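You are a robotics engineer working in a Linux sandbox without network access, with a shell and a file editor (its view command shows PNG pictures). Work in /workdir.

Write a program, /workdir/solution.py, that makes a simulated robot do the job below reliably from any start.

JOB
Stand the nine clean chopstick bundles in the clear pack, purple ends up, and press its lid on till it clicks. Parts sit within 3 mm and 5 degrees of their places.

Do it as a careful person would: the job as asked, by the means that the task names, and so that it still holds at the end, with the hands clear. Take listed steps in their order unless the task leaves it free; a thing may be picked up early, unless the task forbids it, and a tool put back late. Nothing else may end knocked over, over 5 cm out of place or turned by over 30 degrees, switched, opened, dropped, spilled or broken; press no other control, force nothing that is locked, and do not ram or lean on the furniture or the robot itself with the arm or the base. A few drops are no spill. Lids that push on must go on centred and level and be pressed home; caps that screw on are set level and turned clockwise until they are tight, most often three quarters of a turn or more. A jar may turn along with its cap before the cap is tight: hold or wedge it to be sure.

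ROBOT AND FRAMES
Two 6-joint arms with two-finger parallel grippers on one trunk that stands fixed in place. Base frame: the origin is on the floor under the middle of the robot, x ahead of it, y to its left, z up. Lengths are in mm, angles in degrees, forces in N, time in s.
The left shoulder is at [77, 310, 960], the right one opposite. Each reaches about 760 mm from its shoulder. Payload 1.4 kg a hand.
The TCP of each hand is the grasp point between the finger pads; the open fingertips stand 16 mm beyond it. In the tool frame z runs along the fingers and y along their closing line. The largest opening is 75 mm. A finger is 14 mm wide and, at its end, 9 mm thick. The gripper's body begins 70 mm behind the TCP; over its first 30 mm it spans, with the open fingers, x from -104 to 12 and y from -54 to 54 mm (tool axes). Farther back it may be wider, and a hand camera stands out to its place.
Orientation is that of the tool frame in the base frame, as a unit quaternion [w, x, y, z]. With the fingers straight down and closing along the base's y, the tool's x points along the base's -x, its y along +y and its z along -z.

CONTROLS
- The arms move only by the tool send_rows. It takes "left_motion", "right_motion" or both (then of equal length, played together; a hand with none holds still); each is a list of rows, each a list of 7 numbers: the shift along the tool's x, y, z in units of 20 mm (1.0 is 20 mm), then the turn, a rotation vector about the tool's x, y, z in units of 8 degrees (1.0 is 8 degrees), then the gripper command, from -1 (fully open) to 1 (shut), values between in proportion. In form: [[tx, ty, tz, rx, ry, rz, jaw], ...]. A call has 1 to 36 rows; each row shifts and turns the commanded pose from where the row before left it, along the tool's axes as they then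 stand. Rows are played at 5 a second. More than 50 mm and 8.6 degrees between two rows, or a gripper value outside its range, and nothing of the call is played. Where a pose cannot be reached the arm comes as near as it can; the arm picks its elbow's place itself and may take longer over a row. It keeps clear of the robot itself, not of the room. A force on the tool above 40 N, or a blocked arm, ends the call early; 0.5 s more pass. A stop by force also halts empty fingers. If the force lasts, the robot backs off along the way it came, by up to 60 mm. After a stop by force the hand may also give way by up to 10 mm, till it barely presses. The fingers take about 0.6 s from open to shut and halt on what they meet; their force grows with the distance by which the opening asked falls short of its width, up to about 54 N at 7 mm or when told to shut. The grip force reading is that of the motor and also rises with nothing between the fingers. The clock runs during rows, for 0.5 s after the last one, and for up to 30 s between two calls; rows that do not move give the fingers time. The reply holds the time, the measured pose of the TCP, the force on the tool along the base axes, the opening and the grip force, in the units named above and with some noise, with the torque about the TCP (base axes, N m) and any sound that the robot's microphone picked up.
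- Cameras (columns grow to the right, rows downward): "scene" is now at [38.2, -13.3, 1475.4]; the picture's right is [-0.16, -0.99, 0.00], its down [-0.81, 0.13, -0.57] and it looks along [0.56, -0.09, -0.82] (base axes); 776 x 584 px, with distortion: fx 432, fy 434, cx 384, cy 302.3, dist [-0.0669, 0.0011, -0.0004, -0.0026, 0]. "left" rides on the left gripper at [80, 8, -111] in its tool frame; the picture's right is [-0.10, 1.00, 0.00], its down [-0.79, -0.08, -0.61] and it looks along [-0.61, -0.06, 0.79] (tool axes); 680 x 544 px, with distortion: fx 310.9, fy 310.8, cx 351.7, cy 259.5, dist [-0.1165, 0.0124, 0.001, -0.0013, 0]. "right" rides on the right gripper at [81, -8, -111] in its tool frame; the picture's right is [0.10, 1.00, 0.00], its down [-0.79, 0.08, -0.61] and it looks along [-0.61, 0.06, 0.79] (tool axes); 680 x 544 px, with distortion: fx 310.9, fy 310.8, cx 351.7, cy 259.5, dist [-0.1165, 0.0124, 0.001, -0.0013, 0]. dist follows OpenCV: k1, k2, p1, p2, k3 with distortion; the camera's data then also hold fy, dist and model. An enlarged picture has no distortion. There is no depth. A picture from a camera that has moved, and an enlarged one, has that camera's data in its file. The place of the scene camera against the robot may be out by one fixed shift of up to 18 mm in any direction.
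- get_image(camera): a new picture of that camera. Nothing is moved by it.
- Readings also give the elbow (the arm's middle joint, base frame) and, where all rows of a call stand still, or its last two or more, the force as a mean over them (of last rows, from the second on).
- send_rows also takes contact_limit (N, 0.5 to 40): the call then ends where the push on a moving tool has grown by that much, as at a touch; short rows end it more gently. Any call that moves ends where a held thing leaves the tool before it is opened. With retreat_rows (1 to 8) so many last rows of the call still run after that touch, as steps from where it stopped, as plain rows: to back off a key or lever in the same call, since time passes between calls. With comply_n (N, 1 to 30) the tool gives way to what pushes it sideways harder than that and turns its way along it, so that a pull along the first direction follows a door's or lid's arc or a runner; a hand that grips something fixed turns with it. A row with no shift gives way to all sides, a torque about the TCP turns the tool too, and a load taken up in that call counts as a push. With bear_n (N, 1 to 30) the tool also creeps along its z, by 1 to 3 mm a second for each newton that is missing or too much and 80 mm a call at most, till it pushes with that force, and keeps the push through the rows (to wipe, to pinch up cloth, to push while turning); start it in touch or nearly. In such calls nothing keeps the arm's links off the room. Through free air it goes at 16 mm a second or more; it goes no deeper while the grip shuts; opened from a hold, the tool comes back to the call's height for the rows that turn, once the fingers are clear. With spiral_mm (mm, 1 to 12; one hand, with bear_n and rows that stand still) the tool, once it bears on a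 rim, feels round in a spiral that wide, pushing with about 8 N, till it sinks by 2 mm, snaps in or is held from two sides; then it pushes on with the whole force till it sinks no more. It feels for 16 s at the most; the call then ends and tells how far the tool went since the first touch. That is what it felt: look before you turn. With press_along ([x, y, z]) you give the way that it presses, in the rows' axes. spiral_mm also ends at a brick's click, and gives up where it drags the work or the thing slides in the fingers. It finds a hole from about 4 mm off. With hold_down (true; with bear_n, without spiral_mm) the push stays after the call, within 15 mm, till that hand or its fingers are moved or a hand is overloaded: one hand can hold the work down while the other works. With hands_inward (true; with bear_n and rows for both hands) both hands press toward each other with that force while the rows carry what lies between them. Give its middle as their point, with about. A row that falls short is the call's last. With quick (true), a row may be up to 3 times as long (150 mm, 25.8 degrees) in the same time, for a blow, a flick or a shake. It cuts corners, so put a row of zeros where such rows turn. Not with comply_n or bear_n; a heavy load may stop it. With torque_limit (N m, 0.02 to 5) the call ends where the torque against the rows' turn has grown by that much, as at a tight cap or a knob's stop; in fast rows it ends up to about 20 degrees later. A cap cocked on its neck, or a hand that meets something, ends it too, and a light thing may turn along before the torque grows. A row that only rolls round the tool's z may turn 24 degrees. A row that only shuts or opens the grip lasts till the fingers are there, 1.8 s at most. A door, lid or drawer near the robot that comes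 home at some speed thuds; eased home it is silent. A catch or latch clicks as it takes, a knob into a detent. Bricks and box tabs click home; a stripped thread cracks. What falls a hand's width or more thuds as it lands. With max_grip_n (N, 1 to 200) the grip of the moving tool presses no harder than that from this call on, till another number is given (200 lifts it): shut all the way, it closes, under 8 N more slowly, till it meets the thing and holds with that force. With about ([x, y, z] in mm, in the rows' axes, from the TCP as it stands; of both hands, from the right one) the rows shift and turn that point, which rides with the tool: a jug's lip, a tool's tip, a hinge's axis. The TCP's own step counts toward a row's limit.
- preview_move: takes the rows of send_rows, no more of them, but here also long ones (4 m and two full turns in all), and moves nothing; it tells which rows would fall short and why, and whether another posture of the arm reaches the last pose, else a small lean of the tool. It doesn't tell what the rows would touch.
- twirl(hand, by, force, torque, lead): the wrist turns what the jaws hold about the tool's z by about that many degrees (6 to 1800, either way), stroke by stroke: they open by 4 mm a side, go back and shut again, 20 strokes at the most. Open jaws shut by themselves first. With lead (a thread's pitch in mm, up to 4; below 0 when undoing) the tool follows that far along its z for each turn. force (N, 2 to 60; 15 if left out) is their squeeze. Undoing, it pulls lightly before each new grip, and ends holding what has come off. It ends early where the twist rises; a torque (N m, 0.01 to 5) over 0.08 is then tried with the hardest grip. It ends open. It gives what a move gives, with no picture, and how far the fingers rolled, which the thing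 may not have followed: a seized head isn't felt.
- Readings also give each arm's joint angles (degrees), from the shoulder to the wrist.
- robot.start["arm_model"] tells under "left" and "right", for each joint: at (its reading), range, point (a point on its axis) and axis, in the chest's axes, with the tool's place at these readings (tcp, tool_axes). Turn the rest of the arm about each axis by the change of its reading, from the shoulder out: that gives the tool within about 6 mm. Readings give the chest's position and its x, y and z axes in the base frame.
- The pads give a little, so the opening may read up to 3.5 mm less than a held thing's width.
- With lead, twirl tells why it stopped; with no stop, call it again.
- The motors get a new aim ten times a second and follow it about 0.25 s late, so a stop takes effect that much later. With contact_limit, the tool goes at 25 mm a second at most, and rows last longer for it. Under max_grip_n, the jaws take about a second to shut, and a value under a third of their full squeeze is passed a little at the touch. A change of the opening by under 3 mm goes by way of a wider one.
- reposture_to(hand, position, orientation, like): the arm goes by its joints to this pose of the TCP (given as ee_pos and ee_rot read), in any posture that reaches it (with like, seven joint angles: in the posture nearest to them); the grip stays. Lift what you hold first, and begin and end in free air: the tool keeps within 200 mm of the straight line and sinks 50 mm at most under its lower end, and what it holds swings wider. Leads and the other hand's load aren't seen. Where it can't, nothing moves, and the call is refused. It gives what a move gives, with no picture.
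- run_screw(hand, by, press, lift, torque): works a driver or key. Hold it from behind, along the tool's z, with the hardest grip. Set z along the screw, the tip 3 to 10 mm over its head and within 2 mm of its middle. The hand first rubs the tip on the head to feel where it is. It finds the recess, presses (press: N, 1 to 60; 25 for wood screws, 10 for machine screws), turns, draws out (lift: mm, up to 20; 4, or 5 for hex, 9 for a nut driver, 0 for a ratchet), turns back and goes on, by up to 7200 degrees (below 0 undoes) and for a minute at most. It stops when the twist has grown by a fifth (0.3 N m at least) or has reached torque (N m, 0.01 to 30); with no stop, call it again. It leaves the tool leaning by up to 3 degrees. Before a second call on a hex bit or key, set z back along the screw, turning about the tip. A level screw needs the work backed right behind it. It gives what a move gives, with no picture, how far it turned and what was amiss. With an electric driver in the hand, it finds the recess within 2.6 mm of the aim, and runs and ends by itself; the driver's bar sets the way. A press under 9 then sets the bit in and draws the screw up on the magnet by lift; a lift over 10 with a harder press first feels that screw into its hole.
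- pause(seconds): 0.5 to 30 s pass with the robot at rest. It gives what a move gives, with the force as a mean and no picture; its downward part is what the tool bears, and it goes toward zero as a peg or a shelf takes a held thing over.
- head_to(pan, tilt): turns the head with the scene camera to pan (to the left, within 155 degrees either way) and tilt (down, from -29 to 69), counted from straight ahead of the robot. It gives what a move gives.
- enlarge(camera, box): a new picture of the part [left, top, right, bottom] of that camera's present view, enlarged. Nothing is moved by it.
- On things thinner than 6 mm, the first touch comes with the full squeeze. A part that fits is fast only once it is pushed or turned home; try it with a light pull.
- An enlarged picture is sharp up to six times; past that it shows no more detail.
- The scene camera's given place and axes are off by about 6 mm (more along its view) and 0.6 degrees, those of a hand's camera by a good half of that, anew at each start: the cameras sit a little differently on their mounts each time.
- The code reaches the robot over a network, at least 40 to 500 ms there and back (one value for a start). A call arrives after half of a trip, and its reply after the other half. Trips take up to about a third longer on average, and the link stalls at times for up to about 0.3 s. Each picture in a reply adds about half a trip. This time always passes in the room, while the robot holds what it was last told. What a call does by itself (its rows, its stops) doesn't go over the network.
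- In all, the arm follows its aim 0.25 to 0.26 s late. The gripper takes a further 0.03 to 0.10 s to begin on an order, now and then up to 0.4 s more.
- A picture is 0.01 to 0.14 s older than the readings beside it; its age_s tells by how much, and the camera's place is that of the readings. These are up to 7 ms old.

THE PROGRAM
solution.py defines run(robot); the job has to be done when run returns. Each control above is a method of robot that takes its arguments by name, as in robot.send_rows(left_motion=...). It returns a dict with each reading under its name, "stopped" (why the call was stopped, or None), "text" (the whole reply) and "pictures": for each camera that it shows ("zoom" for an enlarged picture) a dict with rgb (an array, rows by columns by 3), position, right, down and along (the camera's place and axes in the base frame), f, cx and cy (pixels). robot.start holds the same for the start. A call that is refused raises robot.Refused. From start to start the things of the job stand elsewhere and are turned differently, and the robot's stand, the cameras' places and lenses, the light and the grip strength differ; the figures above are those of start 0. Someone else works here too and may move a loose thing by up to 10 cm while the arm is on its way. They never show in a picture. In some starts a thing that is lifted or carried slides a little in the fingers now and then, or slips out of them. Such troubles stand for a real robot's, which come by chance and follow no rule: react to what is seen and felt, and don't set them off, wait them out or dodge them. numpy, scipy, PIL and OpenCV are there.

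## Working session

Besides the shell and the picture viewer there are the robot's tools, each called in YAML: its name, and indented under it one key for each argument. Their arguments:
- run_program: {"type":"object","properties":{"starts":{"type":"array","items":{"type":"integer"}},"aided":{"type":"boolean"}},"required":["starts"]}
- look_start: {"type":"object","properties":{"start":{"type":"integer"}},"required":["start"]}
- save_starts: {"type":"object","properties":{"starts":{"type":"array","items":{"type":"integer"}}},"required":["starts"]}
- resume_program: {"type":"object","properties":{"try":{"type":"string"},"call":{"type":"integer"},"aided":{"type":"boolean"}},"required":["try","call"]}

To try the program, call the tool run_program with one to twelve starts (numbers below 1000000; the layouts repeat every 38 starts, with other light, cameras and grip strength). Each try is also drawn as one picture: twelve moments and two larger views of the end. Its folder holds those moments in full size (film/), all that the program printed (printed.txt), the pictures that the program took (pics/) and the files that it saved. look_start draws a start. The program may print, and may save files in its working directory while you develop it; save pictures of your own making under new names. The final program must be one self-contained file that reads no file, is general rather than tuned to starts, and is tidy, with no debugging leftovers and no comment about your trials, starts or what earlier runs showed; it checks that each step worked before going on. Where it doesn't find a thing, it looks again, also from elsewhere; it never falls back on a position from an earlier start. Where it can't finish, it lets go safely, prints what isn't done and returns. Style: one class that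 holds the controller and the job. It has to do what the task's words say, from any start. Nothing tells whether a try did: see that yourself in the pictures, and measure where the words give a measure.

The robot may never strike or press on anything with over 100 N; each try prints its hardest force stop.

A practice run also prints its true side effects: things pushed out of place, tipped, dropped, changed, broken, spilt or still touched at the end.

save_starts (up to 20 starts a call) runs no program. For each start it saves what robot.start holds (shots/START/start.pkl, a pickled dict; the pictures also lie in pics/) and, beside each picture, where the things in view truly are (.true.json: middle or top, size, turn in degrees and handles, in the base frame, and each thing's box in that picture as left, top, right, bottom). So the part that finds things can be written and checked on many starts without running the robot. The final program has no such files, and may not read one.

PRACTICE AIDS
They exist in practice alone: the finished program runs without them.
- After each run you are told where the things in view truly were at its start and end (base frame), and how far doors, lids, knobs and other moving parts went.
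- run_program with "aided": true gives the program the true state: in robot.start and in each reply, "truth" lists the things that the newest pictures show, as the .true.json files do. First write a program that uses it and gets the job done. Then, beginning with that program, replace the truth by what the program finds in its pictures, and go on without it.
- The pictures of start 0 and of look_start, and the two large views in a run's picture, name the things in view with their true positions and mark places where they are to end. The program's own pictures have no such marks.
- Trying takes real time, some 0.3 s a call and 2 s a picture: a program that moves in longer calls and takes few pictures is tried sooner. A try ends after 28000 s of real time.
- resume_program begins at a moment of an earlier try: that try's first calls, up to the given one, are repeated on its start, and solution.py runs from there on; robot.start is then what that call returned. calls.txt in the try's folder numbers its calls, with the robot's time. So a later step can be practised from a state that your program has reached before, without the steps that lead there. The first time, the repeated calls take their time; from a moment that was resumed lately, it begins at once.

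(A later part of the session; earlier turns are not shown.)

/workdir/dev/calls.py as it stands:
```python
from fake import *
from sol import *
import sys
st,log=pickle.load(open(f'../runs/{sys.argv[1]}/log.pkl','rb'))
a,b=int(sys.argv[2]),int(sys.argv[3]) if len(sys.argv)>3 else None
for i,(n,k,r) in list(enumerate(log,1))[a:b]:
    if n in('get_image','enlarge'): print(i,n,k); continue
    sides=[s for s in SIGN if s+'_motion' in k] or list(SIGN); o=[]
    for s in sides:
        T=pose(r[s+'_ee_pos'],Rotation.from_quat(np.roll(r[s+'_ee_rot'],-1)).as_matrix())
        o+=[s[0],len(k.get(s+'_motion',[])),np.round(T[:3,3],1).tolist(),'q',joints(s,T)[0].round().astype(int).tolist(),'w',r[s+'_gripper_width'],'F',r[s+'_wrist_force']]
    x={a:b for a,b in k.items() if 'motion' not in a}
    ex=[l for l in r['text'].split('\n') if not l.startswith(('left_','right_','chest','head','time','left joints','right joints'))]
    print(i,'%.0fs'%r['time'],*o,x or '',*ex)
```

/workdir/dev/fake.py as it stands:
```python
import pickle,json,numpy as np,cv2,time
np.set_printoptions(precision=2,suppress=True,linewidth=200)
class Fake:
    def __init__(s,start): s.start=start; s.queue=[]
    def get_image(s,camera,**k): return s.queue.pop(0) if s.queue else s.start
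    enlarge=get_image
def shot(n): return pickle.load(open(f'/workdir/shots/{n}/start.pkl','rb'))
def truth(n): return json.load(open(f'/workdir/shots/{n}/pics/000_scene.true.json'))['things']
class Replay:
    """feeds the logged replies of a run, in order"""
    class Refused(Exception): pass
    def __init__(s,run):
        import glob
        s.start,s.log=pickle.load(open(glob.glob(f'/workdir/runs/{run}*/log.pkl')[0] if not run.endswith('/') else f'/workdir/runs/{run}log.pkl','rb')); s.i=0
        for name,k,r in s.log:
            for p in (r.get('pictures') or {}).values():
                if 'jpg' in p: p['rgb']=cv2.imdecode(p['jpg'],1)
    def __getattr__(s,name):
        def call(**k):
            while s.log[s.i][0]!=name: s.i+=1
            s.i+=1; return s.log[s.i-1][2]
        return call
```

```bash
cd /workdir; cat src/e_survey.py src/f_pick.py
```

```text
    # ------------------------------------------------------------------ finding the things

    def shade(self, views, name, layer, points):
        """A layer's values at those of a thing's points that show in the views."""
        points, others, values = carry(self.where(name), points), self.solids(without=[name]), []
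        for view in views:
            eye = self.eye(view)
            values += list(sample(view[layer], project(view, eye, points[~hidden(points, eye[:3, 3], others)])))
        return np.array(values)[np.isfinite(values)]

    def new_name(self):
        return next(name for name in map('bundle {}'.format, itertools.count()) if name not in self.things)

    def find_pack(self):
        for pan, tilt in ((-5, 58), (8, 52), (-18, 63)):
            self.take(self.robot.head_to(pan=pan, tilt=tilt))
            self.whole = self.picture('scene')
            self.whole['wood'] = np.clip(np.minimum(self.whole['red'], self.whole['yellow']) * 4 - 0.3, 0, 1)
            for score, place, heading in self.scan(self.whole, pack_pattern, (-6, 0, 6), (450, 0), (500, 800))[:3]:
                self.note('pack', 'pack', pose([*place, TABLE], turn(Z * heading)), (30, 30, 0.3, 0.1, 0.1, 4))
                zoom = self.picture('scene', carry(self.where('pack'), [[-90, -110, 0], [90, 110, PACK_RIM]]))
                if self.measure([zoom], ['pack'], (8, 5, 3, 2, 2))['pack'].get('grid', 0) > 0.6:
                    return
                del self.things['pack']
        raise RuntimeError('the pack is not found')

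    def find_bundles(self):
        """Finds the bundles that lie flat on the table, and tells the clean ones from the spoilt."""
        pack = self.where('pack')
        views = [self.picture('scene', carry(pack, [[-110, y - 190, 0], [290, y + 190, 0]])) for y in (-290, 0, 290)]
        matches = self.scan(self.whole, bundle_pattern, range(-90, 90, 3), pack[:2, 3] + [80, 0], (620, 1200))
        for score, place, heading in matches[:16]:
            name = self.new_name()
            self.note(name, 'bundle', lying(place, heading))
            ends = [np.mean([0, *self.shade([self.whole], name, 'purple', grid(10, (-7, 7), (85 * end, 115 * end)))])
                    for end in (1, -1)]
            del self.things[name]
            if score > 0.15 and abs(ends[0] - ends[1]) > 0.1 and max(ends) > 0.15:
                self.note(name, 'bundle', lying(place, heading + 180 * (ends[1] > ends[0])), (8, 8, 0.3, 0.2, 0.2, 3))
        shares = self.measure(views, self.resting(), (8, 5, 3, 2, 2))
        for name in self.named('bundle'):
            face = self.shade(views, name, 'dark', grid(11, (-8, 8), (-112, 30)))
            stains = np.mean(face > np.percentile(face, 20) + 0.3) if len(face) else 1
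            sides, band = shares[name].get('sides', 0), shares[name].get('band', 0.5)
            if sides < 0.25:
                del self.things[name]
            elif 4 * stains > sides + band / 2 - 0.5:
                self.things[name]['kind'] = 'spoilt'
        self.spare = max(len(self.named('bundle', 'spoilt')) - 9, 1)

    def visit(self, side, target, headings, dips, distances):
        """Takes a hand to where its camera sees the target ahead of the fingers. Tells whether it could."""
        room = self.room(side)
        for distance, heading, dip in itertools.product(distances, np.multiply(headings, SIGN[side]), dips):
            eye = target - pointing(heading, dip)[:, 2] * distance
            T = pose(eye, pointing(heading, dip + 14)) @ pose(-self.lens[side][:3, 3])
            bends = self.route(side, T) if joints(side, T)[1] > 6 and room(T) > 25 else None
            if bends is not None:
                self.travel(side, T, bends)
                return True
        return False

    def look_around(self):
        """Views of the table from the head and from several places of each hand, which also show how the arms err."""
        self.whole = self.picture('scene')
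        views = [dict(self.whole, eye=self.eye(self.whole))]
        self.searching = True
        for side in SIGN:
            self.grip(side, 4)
            for (x, y, z), headings, dips in LOOKOUTS:
                target = carry(self.where('pack'), [x, y * SIGN[side], z] + self.random.normal(0, 4 * self.setbacks, 3))
                if self.visit(side, target, headings, dips, (380, 430, 480)):
                    view = self.picture(side)
                    self.measure([view], self.resting(), (8, 5, 3, 2), rough=True)
                    views.append(dict(view, eye=self.eye(view)))
            self.park(side)
        self.searching = False
        return views

    def clues(self, view):
        """A view's purple and its bare table; neither is known where something black is in the way."""
        surface = carry(self.where('pack'), grid((-FRONT, 290), (-350, 350), 0)[::23])
        red, dark = (sample(view[layer], project(view, view['eye'], surface)) for layer in ('red', 'dark'))
        bare = red < np.nanmedian(red)
        red, dark = view['red'] - np.median(red[bare]), view['dark'] - np.median(dark[bare])
        black = ndimage.binary_opening(dark > 0.5, np.ones((15, 15))) & (view['purple'] < 0.25)
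        found = dict(streaks(dark), purple=np.clip(2 * view['purple'], 0, 1),
                     table=np.clip(1.5 - np.maximum(red / 0.05, -dark / 0.25), 0, 1))
        return dict(view, **{layer: np.float32(np.where(black, np.nan, found[layer])) for layer in found})

    def likeness(self, look, kind, pack, poses, stride=1):
        """How much each of these poses looks like a thing of this kind; -1 where none could rest."""
        frame, half = thing_solids(kind, pose())[0]
        middle = (poses @ frame)[:, :3, 3] - pack
        lowest = middle[:, 2] - np.abs(poses[:, 2, :3]) @ half
        support = np.where(norm(middle[:, :2], axis=1) > 130, 45, 270 if kind == 'lid' else 160)
        rests = (lowest > -14) & (lowest < support) & (middle[:, 0] > -FRONT - 10)
        if kind == 'bundle':
            axis = carry(poses, np.linspace(Z * -110, Z * 110, 5)) - pack
            rests &= (np.abs(axis) > [42, 42, 120]).any(2).all(1) | (np.abs(poses[:, 2, 2]) > 0.99)
        values = np.full(len(poses), -1.0)
        values[rests] = sum(weight * look(layer, carry(poses[rests], points[::stride])).mean(1)
                            for layer, weight, points in MARKS[kind])
        return values

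    def candidates(self, clues, kind, count):
        """The poses, found from the purple places in space, that look most like a thing of this kind."""
        pack, fine = self.where('pack')[:3, 3], partial(evidence, clues)
        corner, anchor = pack - [260, 450, 0], purple_part(kind, pose())[0][:3, 3]
        space = 6 * np.moveaxis(np.indices((97, 147, 72), np.float32), 0, -1) + np.float32(corner)
        volumes = {layer: piecewise(partial(fine, layer), space, 3) for layer in ('purple', 'table')}
        spots = space.reshape(-1, 3)[np.argsort(volumes['table'] - volumes['purple'], axis=None)[:6000:3]]

        def coarse(layer, points):
            return ndimage.map_coordinates(volumes[layer], np.moveaxis((points - corner) / 6, -1, 0), order=0)

        def worth(poses):
            return self.likeness(fine, kind, pack, poses) + (grain(clues, poses) if kind == 'bundle' else 0)

        seeds = []
        for axes in attitudes(kind):
            poses = pose(spots - axes @ anchor, axes)
            seeds += list(poses[self.likeness(coarse, kind, pack, poses, 5).argsort()[-12:]])
        seeds = np.array(seeds)
        for judge in (partial(self.likeness, coarse, kind, pack), worth):
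            seeds = seeds[np.argsort(-piecewise(judge, seeds, 400))[:6000]]
        for _ in range(count):
            T = seeds[0]
            for spread in (1, 1, 1, 0.7, 0.5, 0.3, 0.2):
                steps = self.random.normal(size=(100, 6)) * np.linspace(0, spread, 100)[:, None] * [4, 4, 4, 3, 3, 3]
                poses = T @ nudge(steps)
                T = poses[worth(poses).argmax()]
            yield T
            seeds = seeds[1:][norm(seeds[1:, :3, 3] - T[:3, 3], axis=1) > 30]

    def hunt(self, clues, kind, count):
        """Records up to so many more things of a kind, however they lie. Gives their names."""
        poses, names = np.array(list(self.candidates(clues, kind, 8 + 2 * count)) if count > 0 else []), []
        for _ in range(count):
            values = self.likeness(partial(evidence, clues), kind, self.where('pack')[:3, 3], poses)
            if kind == 'bundle':
                axes = carry(poses, grid(0, 0, (-110, 110)))
                values[np.median(clearance(axes, self.solids(without=['pack', 'lid'])), 1) < 0] = -1
            if values.max() > 0.42:
                best = np.argmax((values > 0.42) * (1 + values + (grain(clues, poses) if kind == 'bundle' else 0)))
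                names.append('lid' if kind == 'lid' else self.new_name())
                self.note_stray(names[-1], kind, poses[best])
                self.explain(clues, names[-1])
                poses = np.delete(poses, best, 0)
        return names

    def explain(self, clues, name):
        """Takes the clues away that a known thing accounts for."""
        kind, T = self.things[name]['kind'], self.where(name)
        blank(clues, purple_part(kind, T), purple=np.nan if kind in ('pack', 'standing') else 0)
        if kind != 'lid':
            blank(clues, thing_solids(kind, T)[0], cosine=np.nan, sine=np.nan)

    def in_cell(self, cell):
        return self.where('pack') @ pose([*cell, PACK_FLOOR + HALF_LENGTH])

    def cell_of(self, T):
        """The cell in which a bundle at this pose stands, if any."""
        cell = PITCH * np.clip(np.round(carry(inv(self.where('pack')), T[:3, 3])[:2] / PITCH), -1, 1)
        return cell if T[2, 2] > 0.95 and norm(self.in_cell(cell) - T, axis=0)[3] < 20 else None

    def note_stray(self, name, kind, T):
        """Records a thing at about this pose; flat on the table, or upright in a cell, if it is nearly so."""
        if kind == 'bundle':
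            across = unit(np.cross(T[:3, 2], Z + 0.02 * X))
            T = pose(T[:3, 3], np.c_[np.cross(across, T[:3, 2]), across, T[:3, 2]])
        frame, half = thing_solids(kind, T)[0]
        axis = np.abs(T[2, :3]).argmax()
        level = turn(np.degrees(np.cross(T[:3, axis] * np.sign(T[2, axis]), Z)))
        laying = pose([*frame[:2, 3], TABLE + half[axis]], level) @ pose(-frame[:3, 3])
        points = cloud([(frame, half)])
        if norm(carry(laying, points) - points, axis=1).max() < 9:
            self.note(name, kind, laying @ T, (4, 4, 0.5, 0.3, 0.3, 2))
        elif kind == 'bundle' and self.cell_of(T) is not None:
            self.note(name, kind, self.in_cell(self.cell_of(T)), (1, 1, 0.5, 0.3, 0.3, 1))
        else:
            self.note(name, kind, T, (4, 4, 4, 2, 2, 2))
        self.things[name]['stray'] = True

    def stains(self, views, name):
        """The share of a bundle's white part that is yellow."""
        shades = [self.shade([view], name, 'yellow', rings(7, *range(-112, 30, 3))) for view in views]
        return np.mean(np.hstack([0, *(shade > np.median(shade) + 0.1 for shade in shades if len(shade) > 60)]))

    def sort_bundles(self, views, spoilt):
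        """Tells the spoilt bundles from the clean ones, by their stains and by where spoilt ones lay before."""
        def suspicion(name):
            away = [norm(carry(self.where(name), ends) - carry(T, ends)) for T in spoilt]
            return self.stains(views, name) + 0.15 * np.exp(-min(away, default=np.inf) / 85)

        ends = [Z * -HALF_LENGTH, Z * HALF_LENGTH]
        values = {name: suspicion(name) for name in self.named('bundle', 'spoilt')}
        count = max(len(values) + len(self.named('standing')) - 9, max(values.values(), default=0) > 0.08)
        for rank, name in enumerate(sorted(values, key=values.get, reverse=True)):
            self.things[name]['kind'] = 'spoilt' if rank < count else 'bundle'

    def survey(self):
        """Looks the table over, keeps the things that are still in their places and searches for the others."""
        views, spoilt = self.look_around(), [self.where(name) for name in self.named('spoilt')]
        clues = [self.clues(view) for view in views]
        for name in self.named('pack', 'standing'):
            self.explain(clues, name)
        for name in self.named('lid', 'bundle', 'spoilt'):
            kind, T = 'lid' if name == 'lid' else 'bundle', self.where(name)
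            if self.likeness(partial(evidence, clues), kind, self.where('pack')[:3, 3], T[None])[0] < 0.45:
                del self.things[name]
        for name in self.named('lid', 'bundle', 'spoilt'):
            self.explain(clues, name)
        found = self.hunt(clues, 'lid', 1 - len(self.named('lid')))
        strays = self.hunt(clues, 'bundle', 9 + self.spare - len(self.named('bundle', 'spoilt', 'standing')))
        if found + strays:
            self.measure(views, found + strays, (6, 4, 3, 2))
        self.sort_bundles(views, spoilt)

    # ------------------------------------------------------------------ picking up and handing over

    def check_place(self, name, share):
        """Forgets a thing whose edges do not show where they should, unless searches keep finding it there."""
        if share < 0.35 and self.setbacks < 3:
            raise RuntimeError('the %s is not where it was' % self.things.pop(name)['kind'])

    def seize(self, side, width, away):
        """Shuts the fingers on something this wide, or else opens them again and backs off."""
        before = self.jaw[side]
        self.grip(side, 0)
        if abs(self.opening[side] - width) > 4.5 or self.opening[side] < EMPTY:
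            self.grip(side, 37.5 * (1 - before))
            self.shift(side, away)
            raise RuntimeError('the %s hand missed' % side)

    def attach(self, name, side):
        """Records that a hand has shut on a thing; the pads have centred and squared it."""
        T = inv(self.hand(side)) @ self.where(name)
        axis = np.abs(T[1, :2]).argmax()
        T = pose(axes=Rotation.align_vectors([Y], [T[:3, axis] * np.sign(T[1, axis])])[0].as_matrix()) @ T
        T[1, 3] = 0
        if name != 'lid' and self.things[name].pop('stray', False) and (self.opening[side] > 24.4) != axis:
            T = T @ pose(axes=turn(Z * 90))
        self.things[name].update(hand=side, pose=T, ready=False, askew=False)
        self.restart(name, [2, 0.5, 2, 0.4, 2, 0.4])

    def rise(self, name):
        """How far a thing has to be lifted to come clear of the table, the pack and what stands in it."""
        points = carry(inv(self.where('pack')), cloud(thing_solids(self.things[name]['kind'], self.where(name))))
        over = points[(np.abs(points[:, :2]) < 48).all(1), 2]
        return max(50, (PACK_FLOOR + 2 * HALF_LENGTH if name == 'lid' else PACK_RIM) + 25 - over.min(initial=999))

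    def bundle_grips(self, name):
        """The ways to take a resting bundle, easiest first: hand, its pose in the bundle's frame, way out, twist."""
        T, rise, choices = self.where(name), Z * self.rise(name), []
        leans, twists = np.reshape(np.meshgrid((0, 7, -7, 14, -14, 22, -22), (0, 25, -25, 45, -45)), (2, -1))
        askew = pose(axes=turn(np.outer(twists, X)) @ turn(np.outer(leans, Z)))
        for roll, way, along, tilt in itertools.product(
                (0, 90, 180, 270), (1, -1), range(-100, 101, 20), (0, 10, 20, 28, 36, 44)):
            face, grip = pose(Z * along, turn(Z * roll)), pose(X * 8, np.c_[way * Z, way * Y, -X] @ turn(Y * -tilt))
            out, grips = (T @ face)[:3, 0], face @ askew @ grip
            for side in SIGN if out[2] > -0.4 and (T @ face @ grip)[2, 3] > TABLE + 55 * (1 - out[2]) else ():
                margins = np.min([joints(side, pose(shift) @ T @ grips)[1] for shift in (out * 0, out * 60, rise)], 0)
                if margins.max() > 4:
                    costs = 8 * self.passes(side, face @ grip) + abs(along) / 10 + tilt / 5 + abs(leans) + abs(twists)
                    costs += 200 / np.maximum(margins, 1) + 4 * self.setbacks * self.random.random(len(grips))
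                    choices += [(costs[i], side, grips[i], out, twists[i]) for i in np.flatnonzero(margins > 4)]
        return [choice[1:] for choice in sorted(choices, key=lambda choice: choice[0])]

    def choose_bundle(self):
        """The next bundle, and the easiest way to take it that has room; nothing should lie on it."""
        middle = carry(self.where('pack'), Y * 25 * SIGN[self.filler])
        names = sorted(self.named('bundle'), key=lambda name: abs(self.where(name)[1, 3] - middle[1]))
        loose, grips = self.named('bundle', 'spoilt'), lru_cache(None)(self.bundle_grips)
        fingers = lru_cache(None)(lambda opening: cloud(hand_solids(pose(), opening)))
        room = lru_cache(None)(lambda side, opening: self.room(side, [OTHER[side], *loose], opening))
        for (wanted, between, width, may_twist), name in itertools.product(PICKING, names):
            T, solids = self.where(name), self.solids(without=[name, *SIGN])
            axis, others = carry(T, grid(0, 0, (-115, 115))), solids[:1]
            others += [solid for other in loose if other != name for solid in thing_solids('bundle', self.where(other))]
            for side, grip, out, twist in grips(name) if clearance(axis + Z * 20, others).min() > between else ():
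                tools, opening = pose(np.outer((0, 30, 60), out)) @ T @ grip, width + 0.6 * abs(twist)
                swing = pose(tools[0, :3, 3], turn(out * twist)) @ pose(-tools[0, :3, 3])
                if (not twist or may_twist and clearance(carry(swing, axis), solids).min() > 13 + between) and all(
                        clearance(carry(tool, fingers(opening)), others).min() > between
                        and room(side, opening)(tool) > wanted for tool in tools):
                    return name, side, grip, out, opening
        raise RuntimeError('no hand reaches a bundle' if names else 'no clean bundle is found')

    def look_at_bundle(self, side, name):
        """Measures a resting bundle with the camera of the hand that is about to take it."""
        stray = self.things[name].get('stray', False)
        self.doubt(name, [3, 3, 2, 1, 1, 2] if stray else [2, 2, 0, 0, 0, 1])
        shares = self.measure([self.picture(side)], self.resting(), (8, 5, 3, 2), rough=stray)[name]
        self.check_place(name, min(shares.get('sides', 1), shares.get('ends', 1), max(shares.values(), default=1)))

    def pick(self):
        name, side, grip, out, opening = self.choose_bundle()
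        self.grip(side, opening)
        self.travel(side, pose(out * 60) @ self.where(name) @ grip)
        self.look_at_bundle(side, name)
        self.straight(side, pose(out * 30) @ self.where(name) @ grip, 10)
        self.settle(side, pose(out * 26) @ self.where(name) @ grip)
        self.look_at_bundle(side, name)
        goal, rise = self.where(name) @ grip, self.rise(name)
        self.straight(side, goal, 8)
        self.settle(side, goal, 3, 1)
        self.seize(side, 25, out * 60)
        self.attach(name, side)
        start = self.hand(side)
        for up in range(4, int(DIVIDER_TOP), 8) if self.cell_of(self.where(name)) is not None else ():
            self.straight(side, pose(Z * up) @ start, 4)
        self.shift(side, Z * (rise + 15 - (self.hand(side) - start)[2, 3]), 20)

    def next_grips(self, tool, passes):
        """The other hand's grips that lead, in so many passes, to a grip on the purple end for standing the bundle."""
        if passes == 1:
            grips = [pose(Z * 104, np.c_[-Z, np.cross(way, -Z), way] @ turn(Y * self.tilt)) for way in (Y, -Y)]
        else:
            grips = [pose(Z * along, np.c_[end, np.cross(way, end), way])
                     for along in (0, -30, 25, -60, -90, 42, -104) for end in (Z, -Z) for way in (X, -X, Y, -Y)]
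        for grip in grips:
            if (abs(grip[2, 3] - tool[2, 3]) > 55
                    and clearance(cloud(hand_solids(grip, 60)), hand_solids(tool, 26)).min() > 20
                    and (passes == 1 or next(self.next_grips(grip, passes - 1), None) is not None)):
                yield grip

    def passes(self, side, tool):
        """How often a bundle in this grip has to change hands."""
        return 2 if side == self.filler else 1 if list(self.next_grips(tool, 1)) else 3

    def meeting(self, name, grips):
        """A pose low over the table, and one of the grips, at which one hand can take a thing from the other."""
        giver, pack = self.things[name]['hand'], self.where('pack')
        taker, here = OTHER[giver], self.where(name)
        others = self.solids(without=[name, *SIGN]) + [box(pose(), (0, 999), (-999, 999), (0, TABLE + 30))]
        beside = pack @ pose([0, 92 * SIGN[self.filler], 400], pointing(-82 * SIGN[self.filler], self.tilt))
        backed = [[-44, 0, -220], [-85, -25, -140], [-85, 25, -140], [70, 0, -166]]
        postures = {giver: joints(giver, self.hand(giver))[0], taker: joints(taker, beside)[0]}

        def worth(T, grip):
            tools = {giver: T @ inv(self.held(name)), taker: T @ grip}
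            margins = [joints(side, tool @ pose(Z * back))[1] for side, tool in tools.items() for back in (0, -55)]
            left, right = (bones(side, tools[side]) for side in SIGN)
            arms = np.hstack([left, right, *(carry(tool, backed) for tool in tools.values())])
            margins += [(left[:, 8, 1] - right[:, 8, 1] - 170) / 3,
                        (norm(left[:, :9, None] - right[:, None, :9], axis=3).min((1, 2)) - 120) / 3,
                        (clearance(arms, others).min(1) - 60) / 2,
                        (clearance(carry(T, np.linspace(Z * -120, Z * 120, 7)), others).min(1) - 35) / 2]
            way = norm(T[:, :3, 3] - here[:3, 3], axis=1) + norm(T[:, :3, 3] - beside[:3, 3] + Z * 105, axis=1)
            for side in {giver, self.filler}:
                way += norm(joints(side, tools[side])[0] - postures[side], axis=1) * 2
            return np.minimum(np.min(margins, 0), 15) - self.peril(T) - way / 100

        results = []
        for grip in grips:
            places = pack[:3, 3] + self.random.uniform([-40, -240, 120], [120, 240, 450], (2000, 3))
            poses = pose(places, Rotation.random(2000, random_state=self.random).as_matrix())
            for spread in np.linspace(1.5, 0.2, 12):
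                best = poses[worth(poses, grip).argsort()[-8:]]
                changes = nudge(self.random.normal(size=(160, 6)) * [18, 18, 18, 7, 7, 7] * spread)
                poses = np.vstack([best, np.repeat(best, 20, 0) @ changes])
            results.append((worth(best, grip)[-1], best[-1], grip))
        return max(results, key=lambda result: result[0])[1:]

    def purple_end(self, views, name, slide=0):
        """How clearly the views show a bundle's purple end, or show it so much farther along the bundle."""
        band, body = [], []
        for view in views:
            near = unit(carry(inv(self.where(name)), self.eye(view)[:3, 3]) * [1, 1, 0])
            patch = grid(12, (-7, 7), (slide, slide + 30)) @ [near, np.cross(Z, near), Z]
            band += list(self.shade([view], name, 'purple', patch + Z * 85))
            body += list(self.shade([view], name, 'purple', patch + Z * 42))
        return sum(band) / (len(band) + 30) - max(sum(body), 0) / (len(body) + 30)

    def check_slide(self, name, views):
        """Has a held bundle taken anew if its purple end shows far from where it should."""
        grip, expected = inv(self.held(name))[2, 3], self.purple_end(views, name)
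        slides = [slide for slide in range(-100, 101, 5) if abs(grip - slide) < HALF_LENGTH and expected < 0.2]
        slide = max(slides, key=partial(self.purple_end, views, name), default=0)
        if abs(slide) > 15 and self.purple_end(views, name, slide) > max(expected, 0) + 0.17:
            self.things[name].update(pose=self.things[name]['pose'] @ pose(Z * slide), ready=False)
            raise RuntimeError('the bundle has slid in the fingers')

    def find_in_hand(self, name, views):
        """Measures how a held thing sits in the fingers, and searches farther if it seems to have slid."""
        state, cover, results = self.state, self.cover, []
        for spread in (3, 11):
            self.state, self.cover = state.copy(), cover.copy()
            self.doubt(name, [spread, 0, spread, 0, 0.9 * spread, 1.3 + spread / 6])
            shares = self.measure(views, [name], (6, 4, 3, 2), rough=True)[name]
            results.append((np.mean(list(shares.values()) or 1) - spread / 80, self.state, self.cover, shares))
            if results[-1][0] > 0.65:
                break
        value, self.state, self.cover, shares = max(results, key=lambda result: result[0])
        if name != 'lid':
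            self.check_slide(name, views)
        return shares

    def check_grip(self, name, share):
        """Has a held thing put down if its edges do not show where they should."""
        if share < 0.3:
            self.things[name]['askew'] = True
            raise RuntimeError('the %s is not seen in the hand' % self.things[name]['kind'])

    def hand_over(self, name):
        """Passes a bundle to the other hand."""
        giver = self.things[name]['hand']
        taker = OTHER[giver]
        tool = inv(self.held(name))
        grips = list(itertools.islice(self.next_grips(tool, self.passes(giver, tool)), 8))
        if not grips:
            raise RuntimeError('the other hand finds no grip')
        T, grip = self.meeting(name, grips)
        self.travel(giver, T @ tool)
        zoom = self.picture('scene', carry(self.where(name), grid((-40, 40), (-40, 40), (20, 190))[::7]))
        self.jaw[taker] = -0.6
        self.travel(taker, self.where(name) @ grip @ pose(Z * -55))
        self.check_grip(name, max(self.find_in_hand(name, [self.picture(taker), zoom]).values(), default=1))
        goal = self.where(name) @ grip
        if clearance(cloud(hand_solids(goal, 60)), hand_solids(self.hand(giver), 26)).min() < 4:
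            raise RuntimeError('the bundle has slid in the fingers')
        self.straight(taker, goal, 12)
        self.settle(taker, goal, 3)
        self.seize(taker, 25, goal[:3, 2] * -55)
        self.grip(giver, 55)
        self.attach(name, taker)
        self.things[name]['ready'] = grip[2, 3] > 100
        self.straight(giver, self.hand(giver) @ pose(Z * -55))
        self.park(giver)

    def set_down(self, name, worth=lambda T: 0, fit=lambda T: True):
        """Puts a held thing down at the best place that is free and within reach; if need be on other bundles."""
        side, here = self.things[name]['hand'], self.where(name)
        places = [carry(self.where('pack'), [x, y, 0]) for x in range(-20, 220, 32) for y in range(-270, 271, 30)]
        if name == 'lid':
            poses = [pose(place, turn(Z * heading)) for place in places for heading in range(0, 360, 15)]
        else:
            poses = [pose(Z * up) @ lying(place, heading) @ pose(axes=turn(Z * roll)) for place in places
                     for heading in range(0, 360, 30) for roll in (0, 90, 180, 270) for up in (0, 38)]
        poses, grip, room = np.array(poses), inv(self.held(name)), self.room(side, [OTHER[side]])
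        margins = np.min([joints(side, pose(Z * up) @ poses @ grip)[1] for up in (0, 50)], 0)
        values = np.minimum(margins, 20) - norm(poses[:, :2, 3] - here[:2, 3], axis=1) / 25
        values -= poses[:, 2, 3] + np.maximum(poses[:, 0, 3] - 540, 0) / 8
        values -= np.maximum(carry(self.where('pack'), X * 30)[0] - (poses @ grip)[:, 0, 3], 0) / 4
        choices = [(value + worth(T), T) for value, T in zip(values[margins > 5], poses[margins > 5])]
        for value, T in sorted(choices, key=lambda choice: -choice[0]):
            if all(room(pose(Z * up) @ T @ grip) > 10 + up / 4 for up in (2, 50)) and fit(T):
                bends = self.route(side, pose(Z * 45) @ T @ grip, 60)
                if bends is not None:
                    break
        else:
            raise RuntimeError('there is no room to put the %s down' % self.things[name]['kind'])
        self.travel(side, pose(Z * 45) @ T @ grip, bends)
        self.straight(side, pose(Z * 12) @ T @ grip, 8)
        self.straight(side, pose(Z * -3) @ T @ grip, 4)
        self.grip(side, self.opening[side] + 18)
        self.note_stray(name, self.things[name]['kind'], T)
        self.shift(side, Z * 70)
```

```bash
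cd /workdir; cat src/g_fill.py src/h_lid.py src/i_work.py
```

```text
    # ------------------------------------------------------------------ filling the pack

    def choose_filler(self):
        """Chooses the hand that best reaches over the pack from its side, and how far its fingers dip."""
        def margin(choice):
            side, tilt = choice
            places = itertools.product((-PITCH, PITCH), (-PITCH * SIGN[side], 95 * SIGN[side]), (265, 390))
            return min(joints(side, self.where('pack') @ pose(place, pointing(-90 * SIGN[side], tilt)))[1]
                       for place in places) + tilt

        self.filler, self.tilt = max(itertools.product(SIGN, (2, 5, 8)), key=margin)

    def upright(self, name, place, swing=0):
        """The tool's pose when its bundle stands with its foot at a place in the pack's frame."""
        side = SIGN[self.filler]
        facing = turn(Z * (180 * (self.held(name)[2, 1] * side > 0) + swing * side))
        return self.where('pack') @ pose(place + Z * HALF_LENGTH, facing) @ inv(self.held(name))

    def foot(self, name):
        """Where a bundle's white end is, in the pack's frame."""
        return carry(inv(self.where('pack')) @ self.where(name), Z * -HALF_LENGTH)

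    def steer(self, name, place, sink):
        """Moves a held bundle's foot toward a place over the pack, and down."""
        self.shift(self.filler, self.where('pack')[:3, :3] @ [*0.8 * (place - self.foot(name)[:2]), -sink], 3)

    def next_cell(self):
        """The rows are filled from the back, each from the side away from the filling hand."""
        row, column = divmod(len(self.named('standing')), 3)
        return PITCH * np.array([1 - row, (column - 1) * SIGN[self.filler]])

    def expect_in_cell(self):
        name = 'cell %d' % len(self.named('standing'))
        self.note(name, 'expected', self.in_cell(self.next_cell()))
        return name

    def count_cell(self):
        """Counts the next cell as filled if it shows a purple end at the height of a standing bundle."""
        name = self.expect_in_cell()
        T = self.where(name)
        view = self.picture('scene', carry(T, [[-30, -30, 20], [30, 30, 140]]))
        faces = [project(view, self.eye(view), carry(T, grid(-12, (-7, 7), span))) for span in ((85, 115), (56, 70))]
        band, body = (np.nanmedian(sample(view['purple'], pixels)) for pixels in faces)
        if band - max(body, 0) > 0.33:
            self.things[name]['kind'] = 'standing'
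        else:
            del self.things[name]
        return name in self.things

    def stand(self, name):
        """Stands the bundle that the filling hand holds in the next cell."""
        side, cell = self.filler, self.next_cell()
        free = np.array([-1, SIGN[side]])
        beside = np.array([PITCH - 6, 92 * SIGN[side], PACK_RIM + 26])
        abreast = beside + X * (cell[0] - PITCH)
        self.travel(side, self.upright(name, beside, 8))
        for offset in [(0, 0), (0, 0), (0, 3), (3, 0), (0, -3), (-3, 0), (3, 4), (-3, -4), (-3, 4), (3, -4)]:
            zoom = self.picture('scene', carry(self.where(name), [Z * -180, Z * 140]))
            shares = self.find_in_hand(name, [self.picture(side), zoom])
            self.check_grip(name, max(shares.get('body', 0), shares.get('cuff', 0)))
            place = cell + free * offset
            if self.foot(name)[0] > abreast[0] + 20:
                self.straight(side, self.upright(name, abreast, 8), 15)
            self.straight(side, self.upright(name, [*cell + 5 * free, PACK_RIM + 26]), 12)
            for _ in range(12):
                height = self.foot(name)[2]
                if height < DIVIDER_TOP + 8:
                    break
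                self.steer(name, place - 2.5 * np.sign(cell) * (height > PACK_RIM - 2), 5)
            self.steer(name, place, 26)
            if self.foot(name)[2] < DIVIDER_TOP - 7:
                self.straight(side, self.upright(name, [*cell, 62]), 8)
                if self.foot(name)[2] < 85:
                    break
            self.shift(side, Z * (PACK_RIM + 55 - self.foot(name)[2]))
            self.straight(side, self.upright(name, abreast, 8), 12)
        else:
            raise RuntimeError('the bundle does not go into its cell')
        self.steer(name, cell, self.foot(name)[2] - 46)
        self.grip(side, 45)
        del self.things[name]
        self.straight(side, pose(Z * 40) @ self.hand(side) @ pose(Z * -30))
        self.expect_in_cell()
        self.park(side)
        if not self.count_cell():
            raise RuntimeError('the bundle does not stand in its cell')
        self.setbacks = 0

    def fill(self):
        """Takes the next step with the next bundle."""
        held = self.held_by(*SIGN)
        if not held:
            self.pick()
        elif self.held_by(self.filler) and self.things[held[0]]['ready']:
            self.stand(held[0])
        else:
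            self.hand_over(held[0])

    # ------------------------------------------------------------------ closing the pack

    def over_pack(self, height, aside=0):
        """The lid's pose at a height over the pack, its tab across the rows and its x away from the filling hand."""
        side = SIGN[self.filler]
        return self.where('pack') @ pose([0.6 * aside, aside * side, height], turn(Z * (aside / 5 - 90) * side))

    def closing_dips(self):
        """How far the fingers that hold the tab may dip, if they are to put the lid on."""
        return [dip for dip in (2, 8, 15, 25, 35) if all(
            joints(self.filler, self.over_pack(*place) @ tab_grip(0, dip))[1] > 6
            for place in ((LID_SEAT - 15, 0), (280, 0), (280, 125)))] or [2]

    def lid_grips(self):
        """The ways to take the lid, best first, as (hand, its pose in the lid's frame, way out, opening, closes)."""
        T, rise, dips, choices = self.where('lid'), Z * self.rise('lid'), self.closing_dips(), []
        for side, heading, dip, twist in itertools.product(
                SIGN, (0, 90, 180, 270), (2, 8, 15, 25, 35, 50, 65, 80), (0, 10, -10, 20, -20, 30, -30)):
            by_ends, grip = heading % 180 > 0, tab_grip(heading + twist, dip)
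            closing = (T @ grip)[:3, 1]
            out = unit(np.cross(np.cross(closing, Z + 0.3 * T[:3, 2]), closing))
            margin = joints(side, pose([out * 0, out * 50, rise]) @ T @ grip)[1].min()
            if margin > 4 and not (by_ends and abs(twist) > 10):
                closes = side == self.filler and not by_ends and dip in dips
                cost = 60 * (not closes) + 20 * by_ends + abs(twist) + 150 / margin + abs(dip - 12) / 5
                cost += 4 * self.setbacks * self.random.random()
                choices.append((cost, side, grip, out, 75 if by_ends else 36 + abs(twist), closes))
        return [choice[1:] for choice in sorted(choices, key=lambda choice: choice[0])]

    def lid_grip(self):
        """The best of those ways that has room."""
        T, choices = self.where('lid'), self.lid_grips()
        rooms = {(side, opening): self.room(side, ['lid', OTHER[side]], opening)
                 for side, opening in {(choice[0], choice[3]) for choice in choices}}
        for wanted, (side, grip, out, opening, closes) in itertools.product((18, 8, 3), choices):
            if all(rooms[side, opening](pose(out * back) @ T @ grip) > wanted for back in (0, 50)):
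                return side, grip, out, opening, closes
        raise RuntimeError('no hand reaches the lid')

    def look_at_lid(self):
        """Measures the resting lid from the side with a hand's camera."""
        target = carry(self.where('lid'), Z * 85)
        for side in (self.filler, OTHER[self.filler]):
            if self.visit(side, target, (-60, -50, -70, -35), (30, 40, 50), (330, 380, 280)):
                self.doubt('lid', [3, 3, 0, 0, 0, 2])
                shares = self.measure([self.picture(side)], ['lid'], rough=True)['lid']
                return self.check_place('lid', np.mean(list(shares.values()) or 1))

    def pick_lid(self):
        self.look_at_lid()
        side, grip, out, opening, closes = self.lid_grip()
        self.park(OTHER[side])
        self.grip(side, opening)
        self.travel(side, pose(out * 50) @ self.where('lid') @ grip)
        self.doubt('lid', [2, 2, 2, 0, 0, 1])
        shares = self.measure([self.picture(side)], ['lid'], rough=True)['lid']
        self.check_place('lid', max(shares.values(), default=1))
        goal, rise = self.where('lid') @ grip, self.rise('lid')
        for back, step in ((32, 6), (12, 4), (0, 3)):
            self.straight(side, pose(out * back) @ goal, step)
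        self.settle(side, goal, 3, 1)
        self.seize(side, 2 * TAB[0] if opening == 75 else 2 * TAB[1], out * 50)
        self.attach('lid', side)
        self.things['lid']['ready'] = closes
        self.shift(side, Z * (rise + 15))

    def move_lid(self):
        """Stands the lid where the filling hand can take it for closing."""
        dips, side = self.closing_dips(), self.filler
        room = self.room(side, ['lid', *SIGN], 60)
        twists = np.tile([0, 15, -15, 28, -28], 2 * len(dips[:2]))
        grips = np.array([tab_grip(heading + twist, dip) for heading in (0, 180) for dip in dips[:2]
                          for twist in twists[:5]])

        def worth(T):
            return 2 * np.max(np.minimum(20, joints(side, T @ grips)[1] - 6) - abs(twists) / 5)

        def fit(T):
            return any(room(tool) > 18 for tool in (T @ grips)[joints(side, T @ grips)[1] > 6])

        self.set_down('lid', worth, fit)
        self.park(OTHER[side])

    def lid_over_pack(self):
        """Where the middle of the lid's rim is, in the pack's frame."""
        return (inv(self.where('pack')) @ self.where('lid'))[:3, 3]

    def lid_view(self):
        corners = list(itertools.product((-62, 62), (-62, 62), (-12, 175)))
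        return self.picture('scene', carry(self.where('lid'), corners))

    def lid_tool(self, height, aside=0):
        """The filling hand's pose when its lid is at a place over the pack."""
        flip = turn(Z * 180 * (self.held('lid')[2, 0] < 0))
        return self.over_pack(height, aside) @ pose(axes=flip) @ inv(self.held('lid'))

    def sink_lid(self, height, offset):
        """Lowers the lid's rim, upright and over a place, to a height or onto what stops it. Gives where it got."""
        side, lowest = self.filler, np.inf
        while True:
            rim = self.lid_over_pack()[2]
            if rim < lowest - 3:
                lowest, idle, free = rim, 0, self.command[side]
            if rim < height:
                return rim
            if idle >= 20:
                self.glide(side, free, 10)
                return rim
            sink = 20 if PACK_RIM + 45 < rim < 240 and not idle else 5
            lid, aimed = self.where('lid'), pose([*offset, 0]) @ self.lid_tool(rim) @ self.held('lid')
            goal = pose(Z * -sink) @ lid @ nudge(gap(lid, aimed) * ([0.8] * 3 + [0.4] * 3))
            self.straight(side, goal @ inv(self.held('lid')), 3)
            idle += sink

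    def learn_rim(self, height):
        """Corrects the state by the height at which the held lid's rim is felt to be."""
        self.doubt(self.filler + ' play', [2.5] * 3 + [0] * 3)
        T, slopes = self.linearise(lambda: self.where('lid'), ['lid', self.filler, self.filler + ' play'])
        row = np.r_[Z, np.cross(T[:3, 3], Z)] @ slopes
        gain = self.cover @ row / (row @ self.cover @ row + 0.5)
        self.state += gain * height
        self.cover -= np.outer(gain, row @ self.cover)

    def put_lid_on(self):
        """Slides the held lid over the bundles and onto the pack's neck, and lets go of it."""
        side = self.filler
        for offset in [(0, 0), (0, 0), (0, 0), (-2, 0), (2, 0), (0, -2), (0, 2), (-3, -3), (3, 3), (3, -3), (-3, 3)]:
            rim = self.lid_over_pack()
            if norm(rim[:2]) > 25 or rim[2] > 220:
                self.travel(side, self.lid_tool(285, 125))
                shares = self.find_in_hand('lid', [self.picture(side), self.lid_view()])
                self.check_grip('lid', shares.get('near rim', 0) - 0.15)
                self.straight(side, self.lid_tool(285), 12)
            if self.sink_lid(PACK_RIM + 18, offset) > PACK_RIM + 18:
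                self.shift(side, Z * (305 - self.lid_over_pack()[2]), 6)
                continue
            self.doubt('lid', [1.5, 0.5, 1.5, 0.5, 1.5, 0.5])
            self.measure([self.lid_view()], ['lid'])
            rim = self.sink_lid(LID_SEAT + 2, offset)
            if rim < PACK_RIM - 10:
                break
            self.learn_rim(PACK_RIM - rim)
            self.shift(side, Z * 40, 6)
        else:
            raise RuntimeError('the lid does not go onto the pack')
        self.grip(side, 34)
        self.note('lid', 'lid', self.over_pack(LID_SEAT + 2), (0.7, 0.7, 3, 1, 1, 1))
        self.straight(side, pose(Z * 50) @ self.hand(side) @ pose(Z * -20))
        self.park(side)

    def pressing_pose(self):
        """A hand, its steep pose with the fingertips on the lid on both sides of the tab, and its opening."""
        top, choices = self.over_pack(LID_SEAT + LID_HEIGHT), []
        for side, heading, twist, dip in itertools.product(SIGN, (0, 180), range(-40, 41, 10), range(35, 91, 5)):
            T = top @ pose(axes=pointing(heading + twist, dip)) @ pose(Z * -16)
            margin = joints(side, pose([Z * -40, Z * 50]) @ T)[1].min()
            if margin > 4:
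                value = min(margin, 12) + dip - abs(twist) / 3 + 3 * self.setbacks * self.random.random()
                choices.append((value, side, T, max(34, 18 + 0.9 * abs(twist))))
        if not choices:
            raise RuntimeError('no hand reaches over the lid')
        return max(choices, key=lambda choice: choice[0])[1:]

    def press_lid(self):
        """Presses the lid home, step by step harder till it clicks."""
        side, T, opening = self.pressing_pose()
        self.grip(side, opening)
        self.travel(side, pose(Z * 50) @ T)
        self.settle(side, pose(Z * 45) @ T, 2)
        self.straight(side, pose(Z * 18) @ T, 6)
        self.settle(side, pose(Z * 15) @ T, 2, 2)
        above, idle = self.command[side], np.array(self.reply[side + '_wrist_force'])
        for _ in range(38):
            push = self.reply[side + '_wrist_force'] - idle
            if self.reply['stopped'] or push[2] > (14 if self.clicked else 32):
                break
            error = (T - self.hand(side))[:2, 3]
            self.shift(side, [*0.5 * error + 0.3 * push[:2] * (push[2] > 5), -5], 3, may_stop=True)
        self.glide(side, above, 8)
        self.shift(side, Z * 55)
        self.park(side)
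        shares = self.measure([self.lid_view()], ['lid'])['lid']
        self.closed = self.clicked and shares.get('near rim', 0) > 0.5 and self.lid_over_pack()[2] < LID_SEAT + 5
        if not self.closed:
            raise RuntimeError('the lid is not home')

    def find_lid_on_pack(self):
        """Looks for a lid that is nowhere else on the pack, where its rim is hard to tell from the label."""
        self.note('lid', 'lid', self.over_pack(LID_SEAT + 10), (1.5, 1.5, 10, 1.5, 1.5, 1.5))
        shares = self.measure([self.lid_view()], ['lid'], rough=True)['lid']
        if shares.get('near rim', 0) < 0.5 or shares.get('tab', 0) < 0.25:
            del self.things['lid']
            raise RuntimeError('the lid is not found')

    def close(self):
        """Takes the next step with the lid."""
        if 'lid' not in self.things:
            self.find_lid_on_pack()
        rim = self.lid_over_pack()
        if self.things['lid']['hand']:
            self.put_lid_on() if self.things['lid']['ready'] else self.move_lid()
        elif norm(rim[:2]) < 12 and rim[2] < PACK_RIM - 8:
            self.press_lid()
        else:
            self.clicked = False
            self.pick_lid()

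    # ------------------------------------------------------------------ the whole job

    def prepare(self):
        """Clears the scene camera's view, finds the things and learns how far off the arms read."""
        for side in SIGN:
            self.play(side, sweep(side, [joints(side, T)[0] for T in (self.command[side], self.parking(side))]))
        self.find_pack()
        self.find_bundles()
        self.choose_filler()
        self.survey()

    def clear_hands(self, keep_load):
        """Takes the hands away from what they were at, and puts down what they hold unless they are to keep it."""
        self.searching = False
        for side in sorted(SIGN, key=lambda side: len(self.held_by(side))):
            self.relax(side)
            for name in self.held_by(side):
                if self.room(side)(self.hand(side)) < 15:
                    self.shift(side, Z * self.rise(name), may_stop=True)
                if not keep_load or self.things[name]['askew']:
                    self.set_down(name)
            if not self.held_by(side):
                self.grip(side, max(self.opening[side], 38))
                if self.room(side)(self.hand(side)) < 25:
                    self.straight(side, pose(Z * 30) @ self.hand(side) @ pose(Z * -35), 15, may_stop=True)
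                self.park(side)

    def recover(self):
        """After a setback: clears the hands and, if they are empty, looks afresh."""
        self.clear_hands(keep_load=self.setbacks % 3)
        if not self.held_by(*SIGN):
            if len(self.named('bundle', 'standing')) < 9:
                self.count_cell()
            self.survey()

    def attempt(self, step):
        """Takes a step, and tells whether it went without a setback."""
        try:
            step()
        except (RuntimeError, ValueError, LookupError, self.robot.Refused) as trouble:
            print('Setback: %s.' % trouble)
            self.setbacks += 1
            return False
        return True

    def work(self):
        """Does the job step by step, and recovers from setbacks as long as it makes headway."""
        smooth = True
        while not self.closed and self.setbacks < PATIENCE:
            if 'pack' not in self.things:
                smooth = self.attempt(self.prepare)
            elif not smooth:
                smooth = self.attempt(self.recover)
            else:
                smooth = self.attempt(self.fill if len(self.named('standing')) < 9 else self.close)
        if self.closed:
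            print('Done: nine bundles stand in the pack and the lid has clicked home.')
        else:
            any(self.attempt(partial(self.clear_hands, keep_load=False)) for _ in range(3))
            print('Not done: %d of nine bundles stand in the pack, and the lid is not home.'
                  % len(self.named('standing')))


def run(robot):
    Packer(robot).work()
```

```bash
cd /workdir/dev; export OMP_NUM_THREADS=1 OPENBLAS_NUM_THREADS=1; python3 calls.py 039_start254 735 792 | cut -c1-220
```

```text
736 2076s l 2 [488.8, -93.6, 1039.8] q [-28, 35, 83, -16, -62, 14] w 2.9 F [2.1, -0.6, 5.8] 
737 2077s l 3 [489.0, -93.3, 1039.3] q [-28, 35, 81, -11, -62, 15] w 2.8 F [0.9, -0.7, 0.5] 
738 2080s l 7 [491.2, -93.6, 1062.4] q [-28, 35, 75, -3, -62, 15] w 2.8 F [-0.6, -0.3, -0.6] 
739 2081s l 2 [492.9, -94.6, 1063.4] q [-28, 35, 75, -6, -62, 15] w 2.8 F [1.9, -0.8, -0.8] 
740 2082s l 2 [491.2, -94.0, 1056.8] q [-28, 35, 77, -6, -62, 15] w 2.8 F [1.2, -0.6, 0.6] 
741 enlarge {'camera': 'scene', 'box': [336, 149, 526, 292]}
742 2085s l 2 [489.8, -96.1, 1055.7] q [-29, 35, 77, -7, -62, 15] w 2.8 F [1.5, 0.6, -0.3] 
743 2086s l 2 [488.8, -95.4, 1048.5] q [-29, 35, 78, -8, -62, 16] w 2.8 F [0.5, 0.2, -0.6] 
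744 2088s l 2 [487.9, -95.8, 1045.5] q [-29, 35, 79, -9, -62, 16] w 2.8 F [0.7, -1.7, -0.1] 
745 2089s l 2 [488.2, -96.9, 1045.5] q [-29, 35, 80, -10, -61, 16] w 2.8 F [0.9, -1.1, 1.0] 
746 2090s l 2 [488.0, -95.8, 1037.5] q [-29, 35, 81, -11, -61, 15] w 2.8 F [0.7, -0.3, 0.0] 
747 2092s l 2 [488.1, -96.6, 1038.0] q [-29, 35, 81, -11, -61, 15] w 2.8 F [1.4, 0.5, 0.8] 
748 2093s l 2 [488.5, -96.6, 1037.5] q [-29, 35, 81, -12, -61, 15] w 2.8 F [0.4, 0.7, 1.0] 
749 2095s l 2 [488.0, -95.6, 1032.0] q [-29, 35, 82, -12, -61, 15] w 2.8 F [-1.9, 0.4, -0.5] 
750 2096s l 2 [488.4, -96.9, 1025.2] q [-29, 36, 82, -12, -61, 15] w 2.8 F [-0.2, -0.6, -0.1] 
751 2097s l 2 [489.2, -97.1, 1022.5] q [-29, 36, 82, -13, -61, 15] w 2.8 F [0.4, 0.6, -0.2] 
752 2099s l 2 [489.3, -97.2, 1018.0] q [-29, 37, 83, -14, -61, 15] w 2.8 F [0.3, 0.2, 0.3] 
753 2100s l 3 [489.8, -97.4, 1018.5] q [-29, 37, 83, -15, -61, 16] w 33.9 F [-0.5, 0.6, -0.1] 
754 2102s l 3 [488.6, -76.5, 1056.6] q [-27, 33, 80, -5, -63, 17] w 33.9 F [0.5, -0.9, -1.4] 
755 2108s l 25 [257.2, 481.6, 1027.1] q [43, -7, 100, 69, -3, 10] w 33.9 F [0.3, 0.7, -1.1] 
756 2110s r 3 [253.7, -474.7, 1032.0] q [-41, -9, 101, 70, 1, -8] w 53.8 F [1.2, -0.5, 0.7] 
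757 2115s r 19 [476.7, -108.5, 1065.2] q [22, 33, 43, 78, 13, -26] w 53.8 F [-1.2, -0.6, 0.3] 
758 2116s r 1 [479.4, -104.6, 1059.2] q [23, 33, 45, 76, 13, -26] w 53.8 F [0.0, 0.8, 1.2] 
759 2118s r 1 [479.8, -104.6, 1058.0] q [23, 33, 45, 76, 13, -26] w 53.8 F [-1.1, -0.7, -0.4] 
760 2120s r 5 [481.2, -104.0, 1020.9] q [23, 31, 56, 68, 13, -26] w 53.8 F [-0.3, 1.0, -0.7] 
761 2121s r 1 [479.8, -105.7, 1026.6] q [23, 29, 58, 66, 13, -26] w 53.8 F [2.0, 0.4, 0.5] 
762 2122s r 2 [479.1, -106.0, 1022.2] q [23, 29, 60, 65, 13, -26] w 53.8 F [2.5, 1.2, 1.2] 
763 2124s r 2 [479.1, -105.7, 1017.7] q [23, 29, 62, 64, 13, -26] w 53.8 F [1.3, 0.4, 0.9] 
764 2125s r 2 [479.5, -105.5, 1016.7] q [23, 28, 63, 63, 13, -26] w 54.0 F [0.5, 1.2, 2.5] 
765 2126s r 2 [479.9, -105.5, 1016.3] q [22, 27, 64, 61, 13, -26] w 54.0 F [0.9, 0.2, 3.3] 
766 2128s r 2 [479.9, -104.8, 1015.9] q [23, 27, 65, 60, 13, -26] w 54.0 F [-0.2, 0.0, 3.5] 
767 2129s r 2 [480.1, -104.4, 1015.5] q [23, 26, 67, 58, 13, -26] w 54.0 F [-0.7, 0.3, 5.0] 
768 2130s r 2 [480.7, -102.9, 1015.4] q [23, 25, 68, 57, 14, -26] w 54.0 F [-0.2, -0.1, 6.6] 
769 2132s r 2 [481.0, -103.3, 1015.1] q [22, 24, 70, 55, 14, -26] w 54.0 F [-0.7, -0.3, 7.7] 
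770 2133s r 2 [481.0, -103.1, 1014.5] q [22, 23, 72, 53, 14, -26] w 54.0 F [-1.0, -0.9, 9.7] 
771 2134s r 2 [481.0, -103.0, 1014.2] q [22, 22, 73, 52, 14, -26] w 54.0 F [-1.7, -0.9, 9.6] 
772 2136s r 2 [481.1, -102.9, 1013.9] q [22, 21, 75, 50, 15, -26] w 54.0 F [-0.5, -1.3, 11.9] 
773 2137s r 2 [481.1, -103.0, 1013.8] q [22, 21, 77, 49, 15, -26] w 54.0 F [-1.3, -0.7, 10.5] 
774 2138s r 2 [481.2, -103.1, 1013.4] q [22, 20, 78, 47, 15, -26] w 54.0 F [-2.1, -1.7, 12.5] 
775 2140s r 2 [481.3, -102.8, 1013.0] q [22, 19, 80, 45, 16, -26] w 54.0 F [-3.4, -3.1, 14.3] 
776 2141s r 2 [481.2, -103.0, 1012.8] q [22, 18, 82, 44, 16, -26] w 54.0 F [-2.7, -2.8, 13.6] 
777 2142s r 2 [481.2, -103.1, 1012.5] q [21, 17, 83, 42, 17, -26] w 54.0 F [-3.9, -2.6, 15.3] 
778 2144s r 2 [481.5, -103.8, 1011.9] q [21, 17, 85, 40, 17, -26] w 54.0 F [-3.1, -3.4, 16.1] 
779 2145s r 2 [481.3, -103.8, 1011.5] q [21, 16, 86, 39, 18, -26] w 54.0 F [-4.1, -2.1, 18.6] 
780 2146s r 2 [487.7, -99.6, 1011.5] q [21, 16, 88, 35, 18, -26] w 54.0 F [-3.5, -1.4, 14.5] 
781 2148s r 3 [493.1, -97.4, 1010.9] q [21, 15, 90, 31, 18, -26] w 54.1 F [-1.0, -0.3, 14.5] 
782 2150s r 4 [493.0, -97.9, 1010.6] q [21, 13, 93, 27, 18, -26] w 54.1 F [-0.3, -0.9, 15.4] 
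783 2151s r 4 [492.3, -98.2, 1010.5] q [21, 12, 96, 24, 18, -26] w 53.6 F [0.1, 1.4, 16.2] 
784 2154s r 3 [495.7, -93.5, 1018.8] q [21, 11, 98, 19, 19, -25] w 53.7 F [-0.4, 0.0, -0.3]  stops so far: 1 stopped in row 3 (right hand): the arm was blocked (hand on something outside); the commanded pose is now the m
785 2156s r 10 [473.6, -112.7, 1026.5] q [22, 28, 59, 67, 12, -26] w 53.7 F [-1.0, -0.8, -2.0]  stops so far: 1
786 2159s r 6 [474.2, -111.4, 1080.2] q [23, 39, 27, 88, 12, -26] w 53.7 F [-1.6, -1.1, -2.1]  stops so far: 1
787 2164s r 20 [248.3, -477.6, 1041.3] q [-41, -9, 98, 72, -1, -9] w 53.7 F [0.5, 0.3, 0.2]  stops so far: 1
788 enlarge {'camera': 'scene', 'box': [339, 168, 519, 304]}
789 2166s l 0 [257.2, 482.3, 1028.8] q [43, -7, 99, 69, -3, 10] w 33.9 F [0.2, -0.4, -0.2] r 0 [248.2, -477.6, 1041.3] q [-41, -9, 98, 72, -1, -9] w 53.7 F [1.2, 0.0, 1.3] {'hand': 'left', 'position': [257.2, 482.3, 1028
790 2167s l 3 [257.3, 482.2, 1028.8] q [43, -7, 99, 69, -3, 10] w 37.9 F [-0.3, 0.5, -0.3]  stops so far: 1
791 2168s l 0 [257.3, 482.2, 1028.8] q [43, -7, 99, 69, -3, 10] w 37.9 F [-0.3, -0.9, -0.5] r 0 [248.4, -477.2, 1040.9] q [-41, -9, 98, 72, -1, -9] w 53.7 F [0.6, 0.5, -0.6] {'hand': 'right', 'position': [248.2, -477.6, 
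792 2170s r 3 [248.4, -477.2, 1040.9] q [-41, -9, 98, 72, -1, -9] w 53.7 F [-0.4, 0.1, -0.7]  stops so far: 1
```

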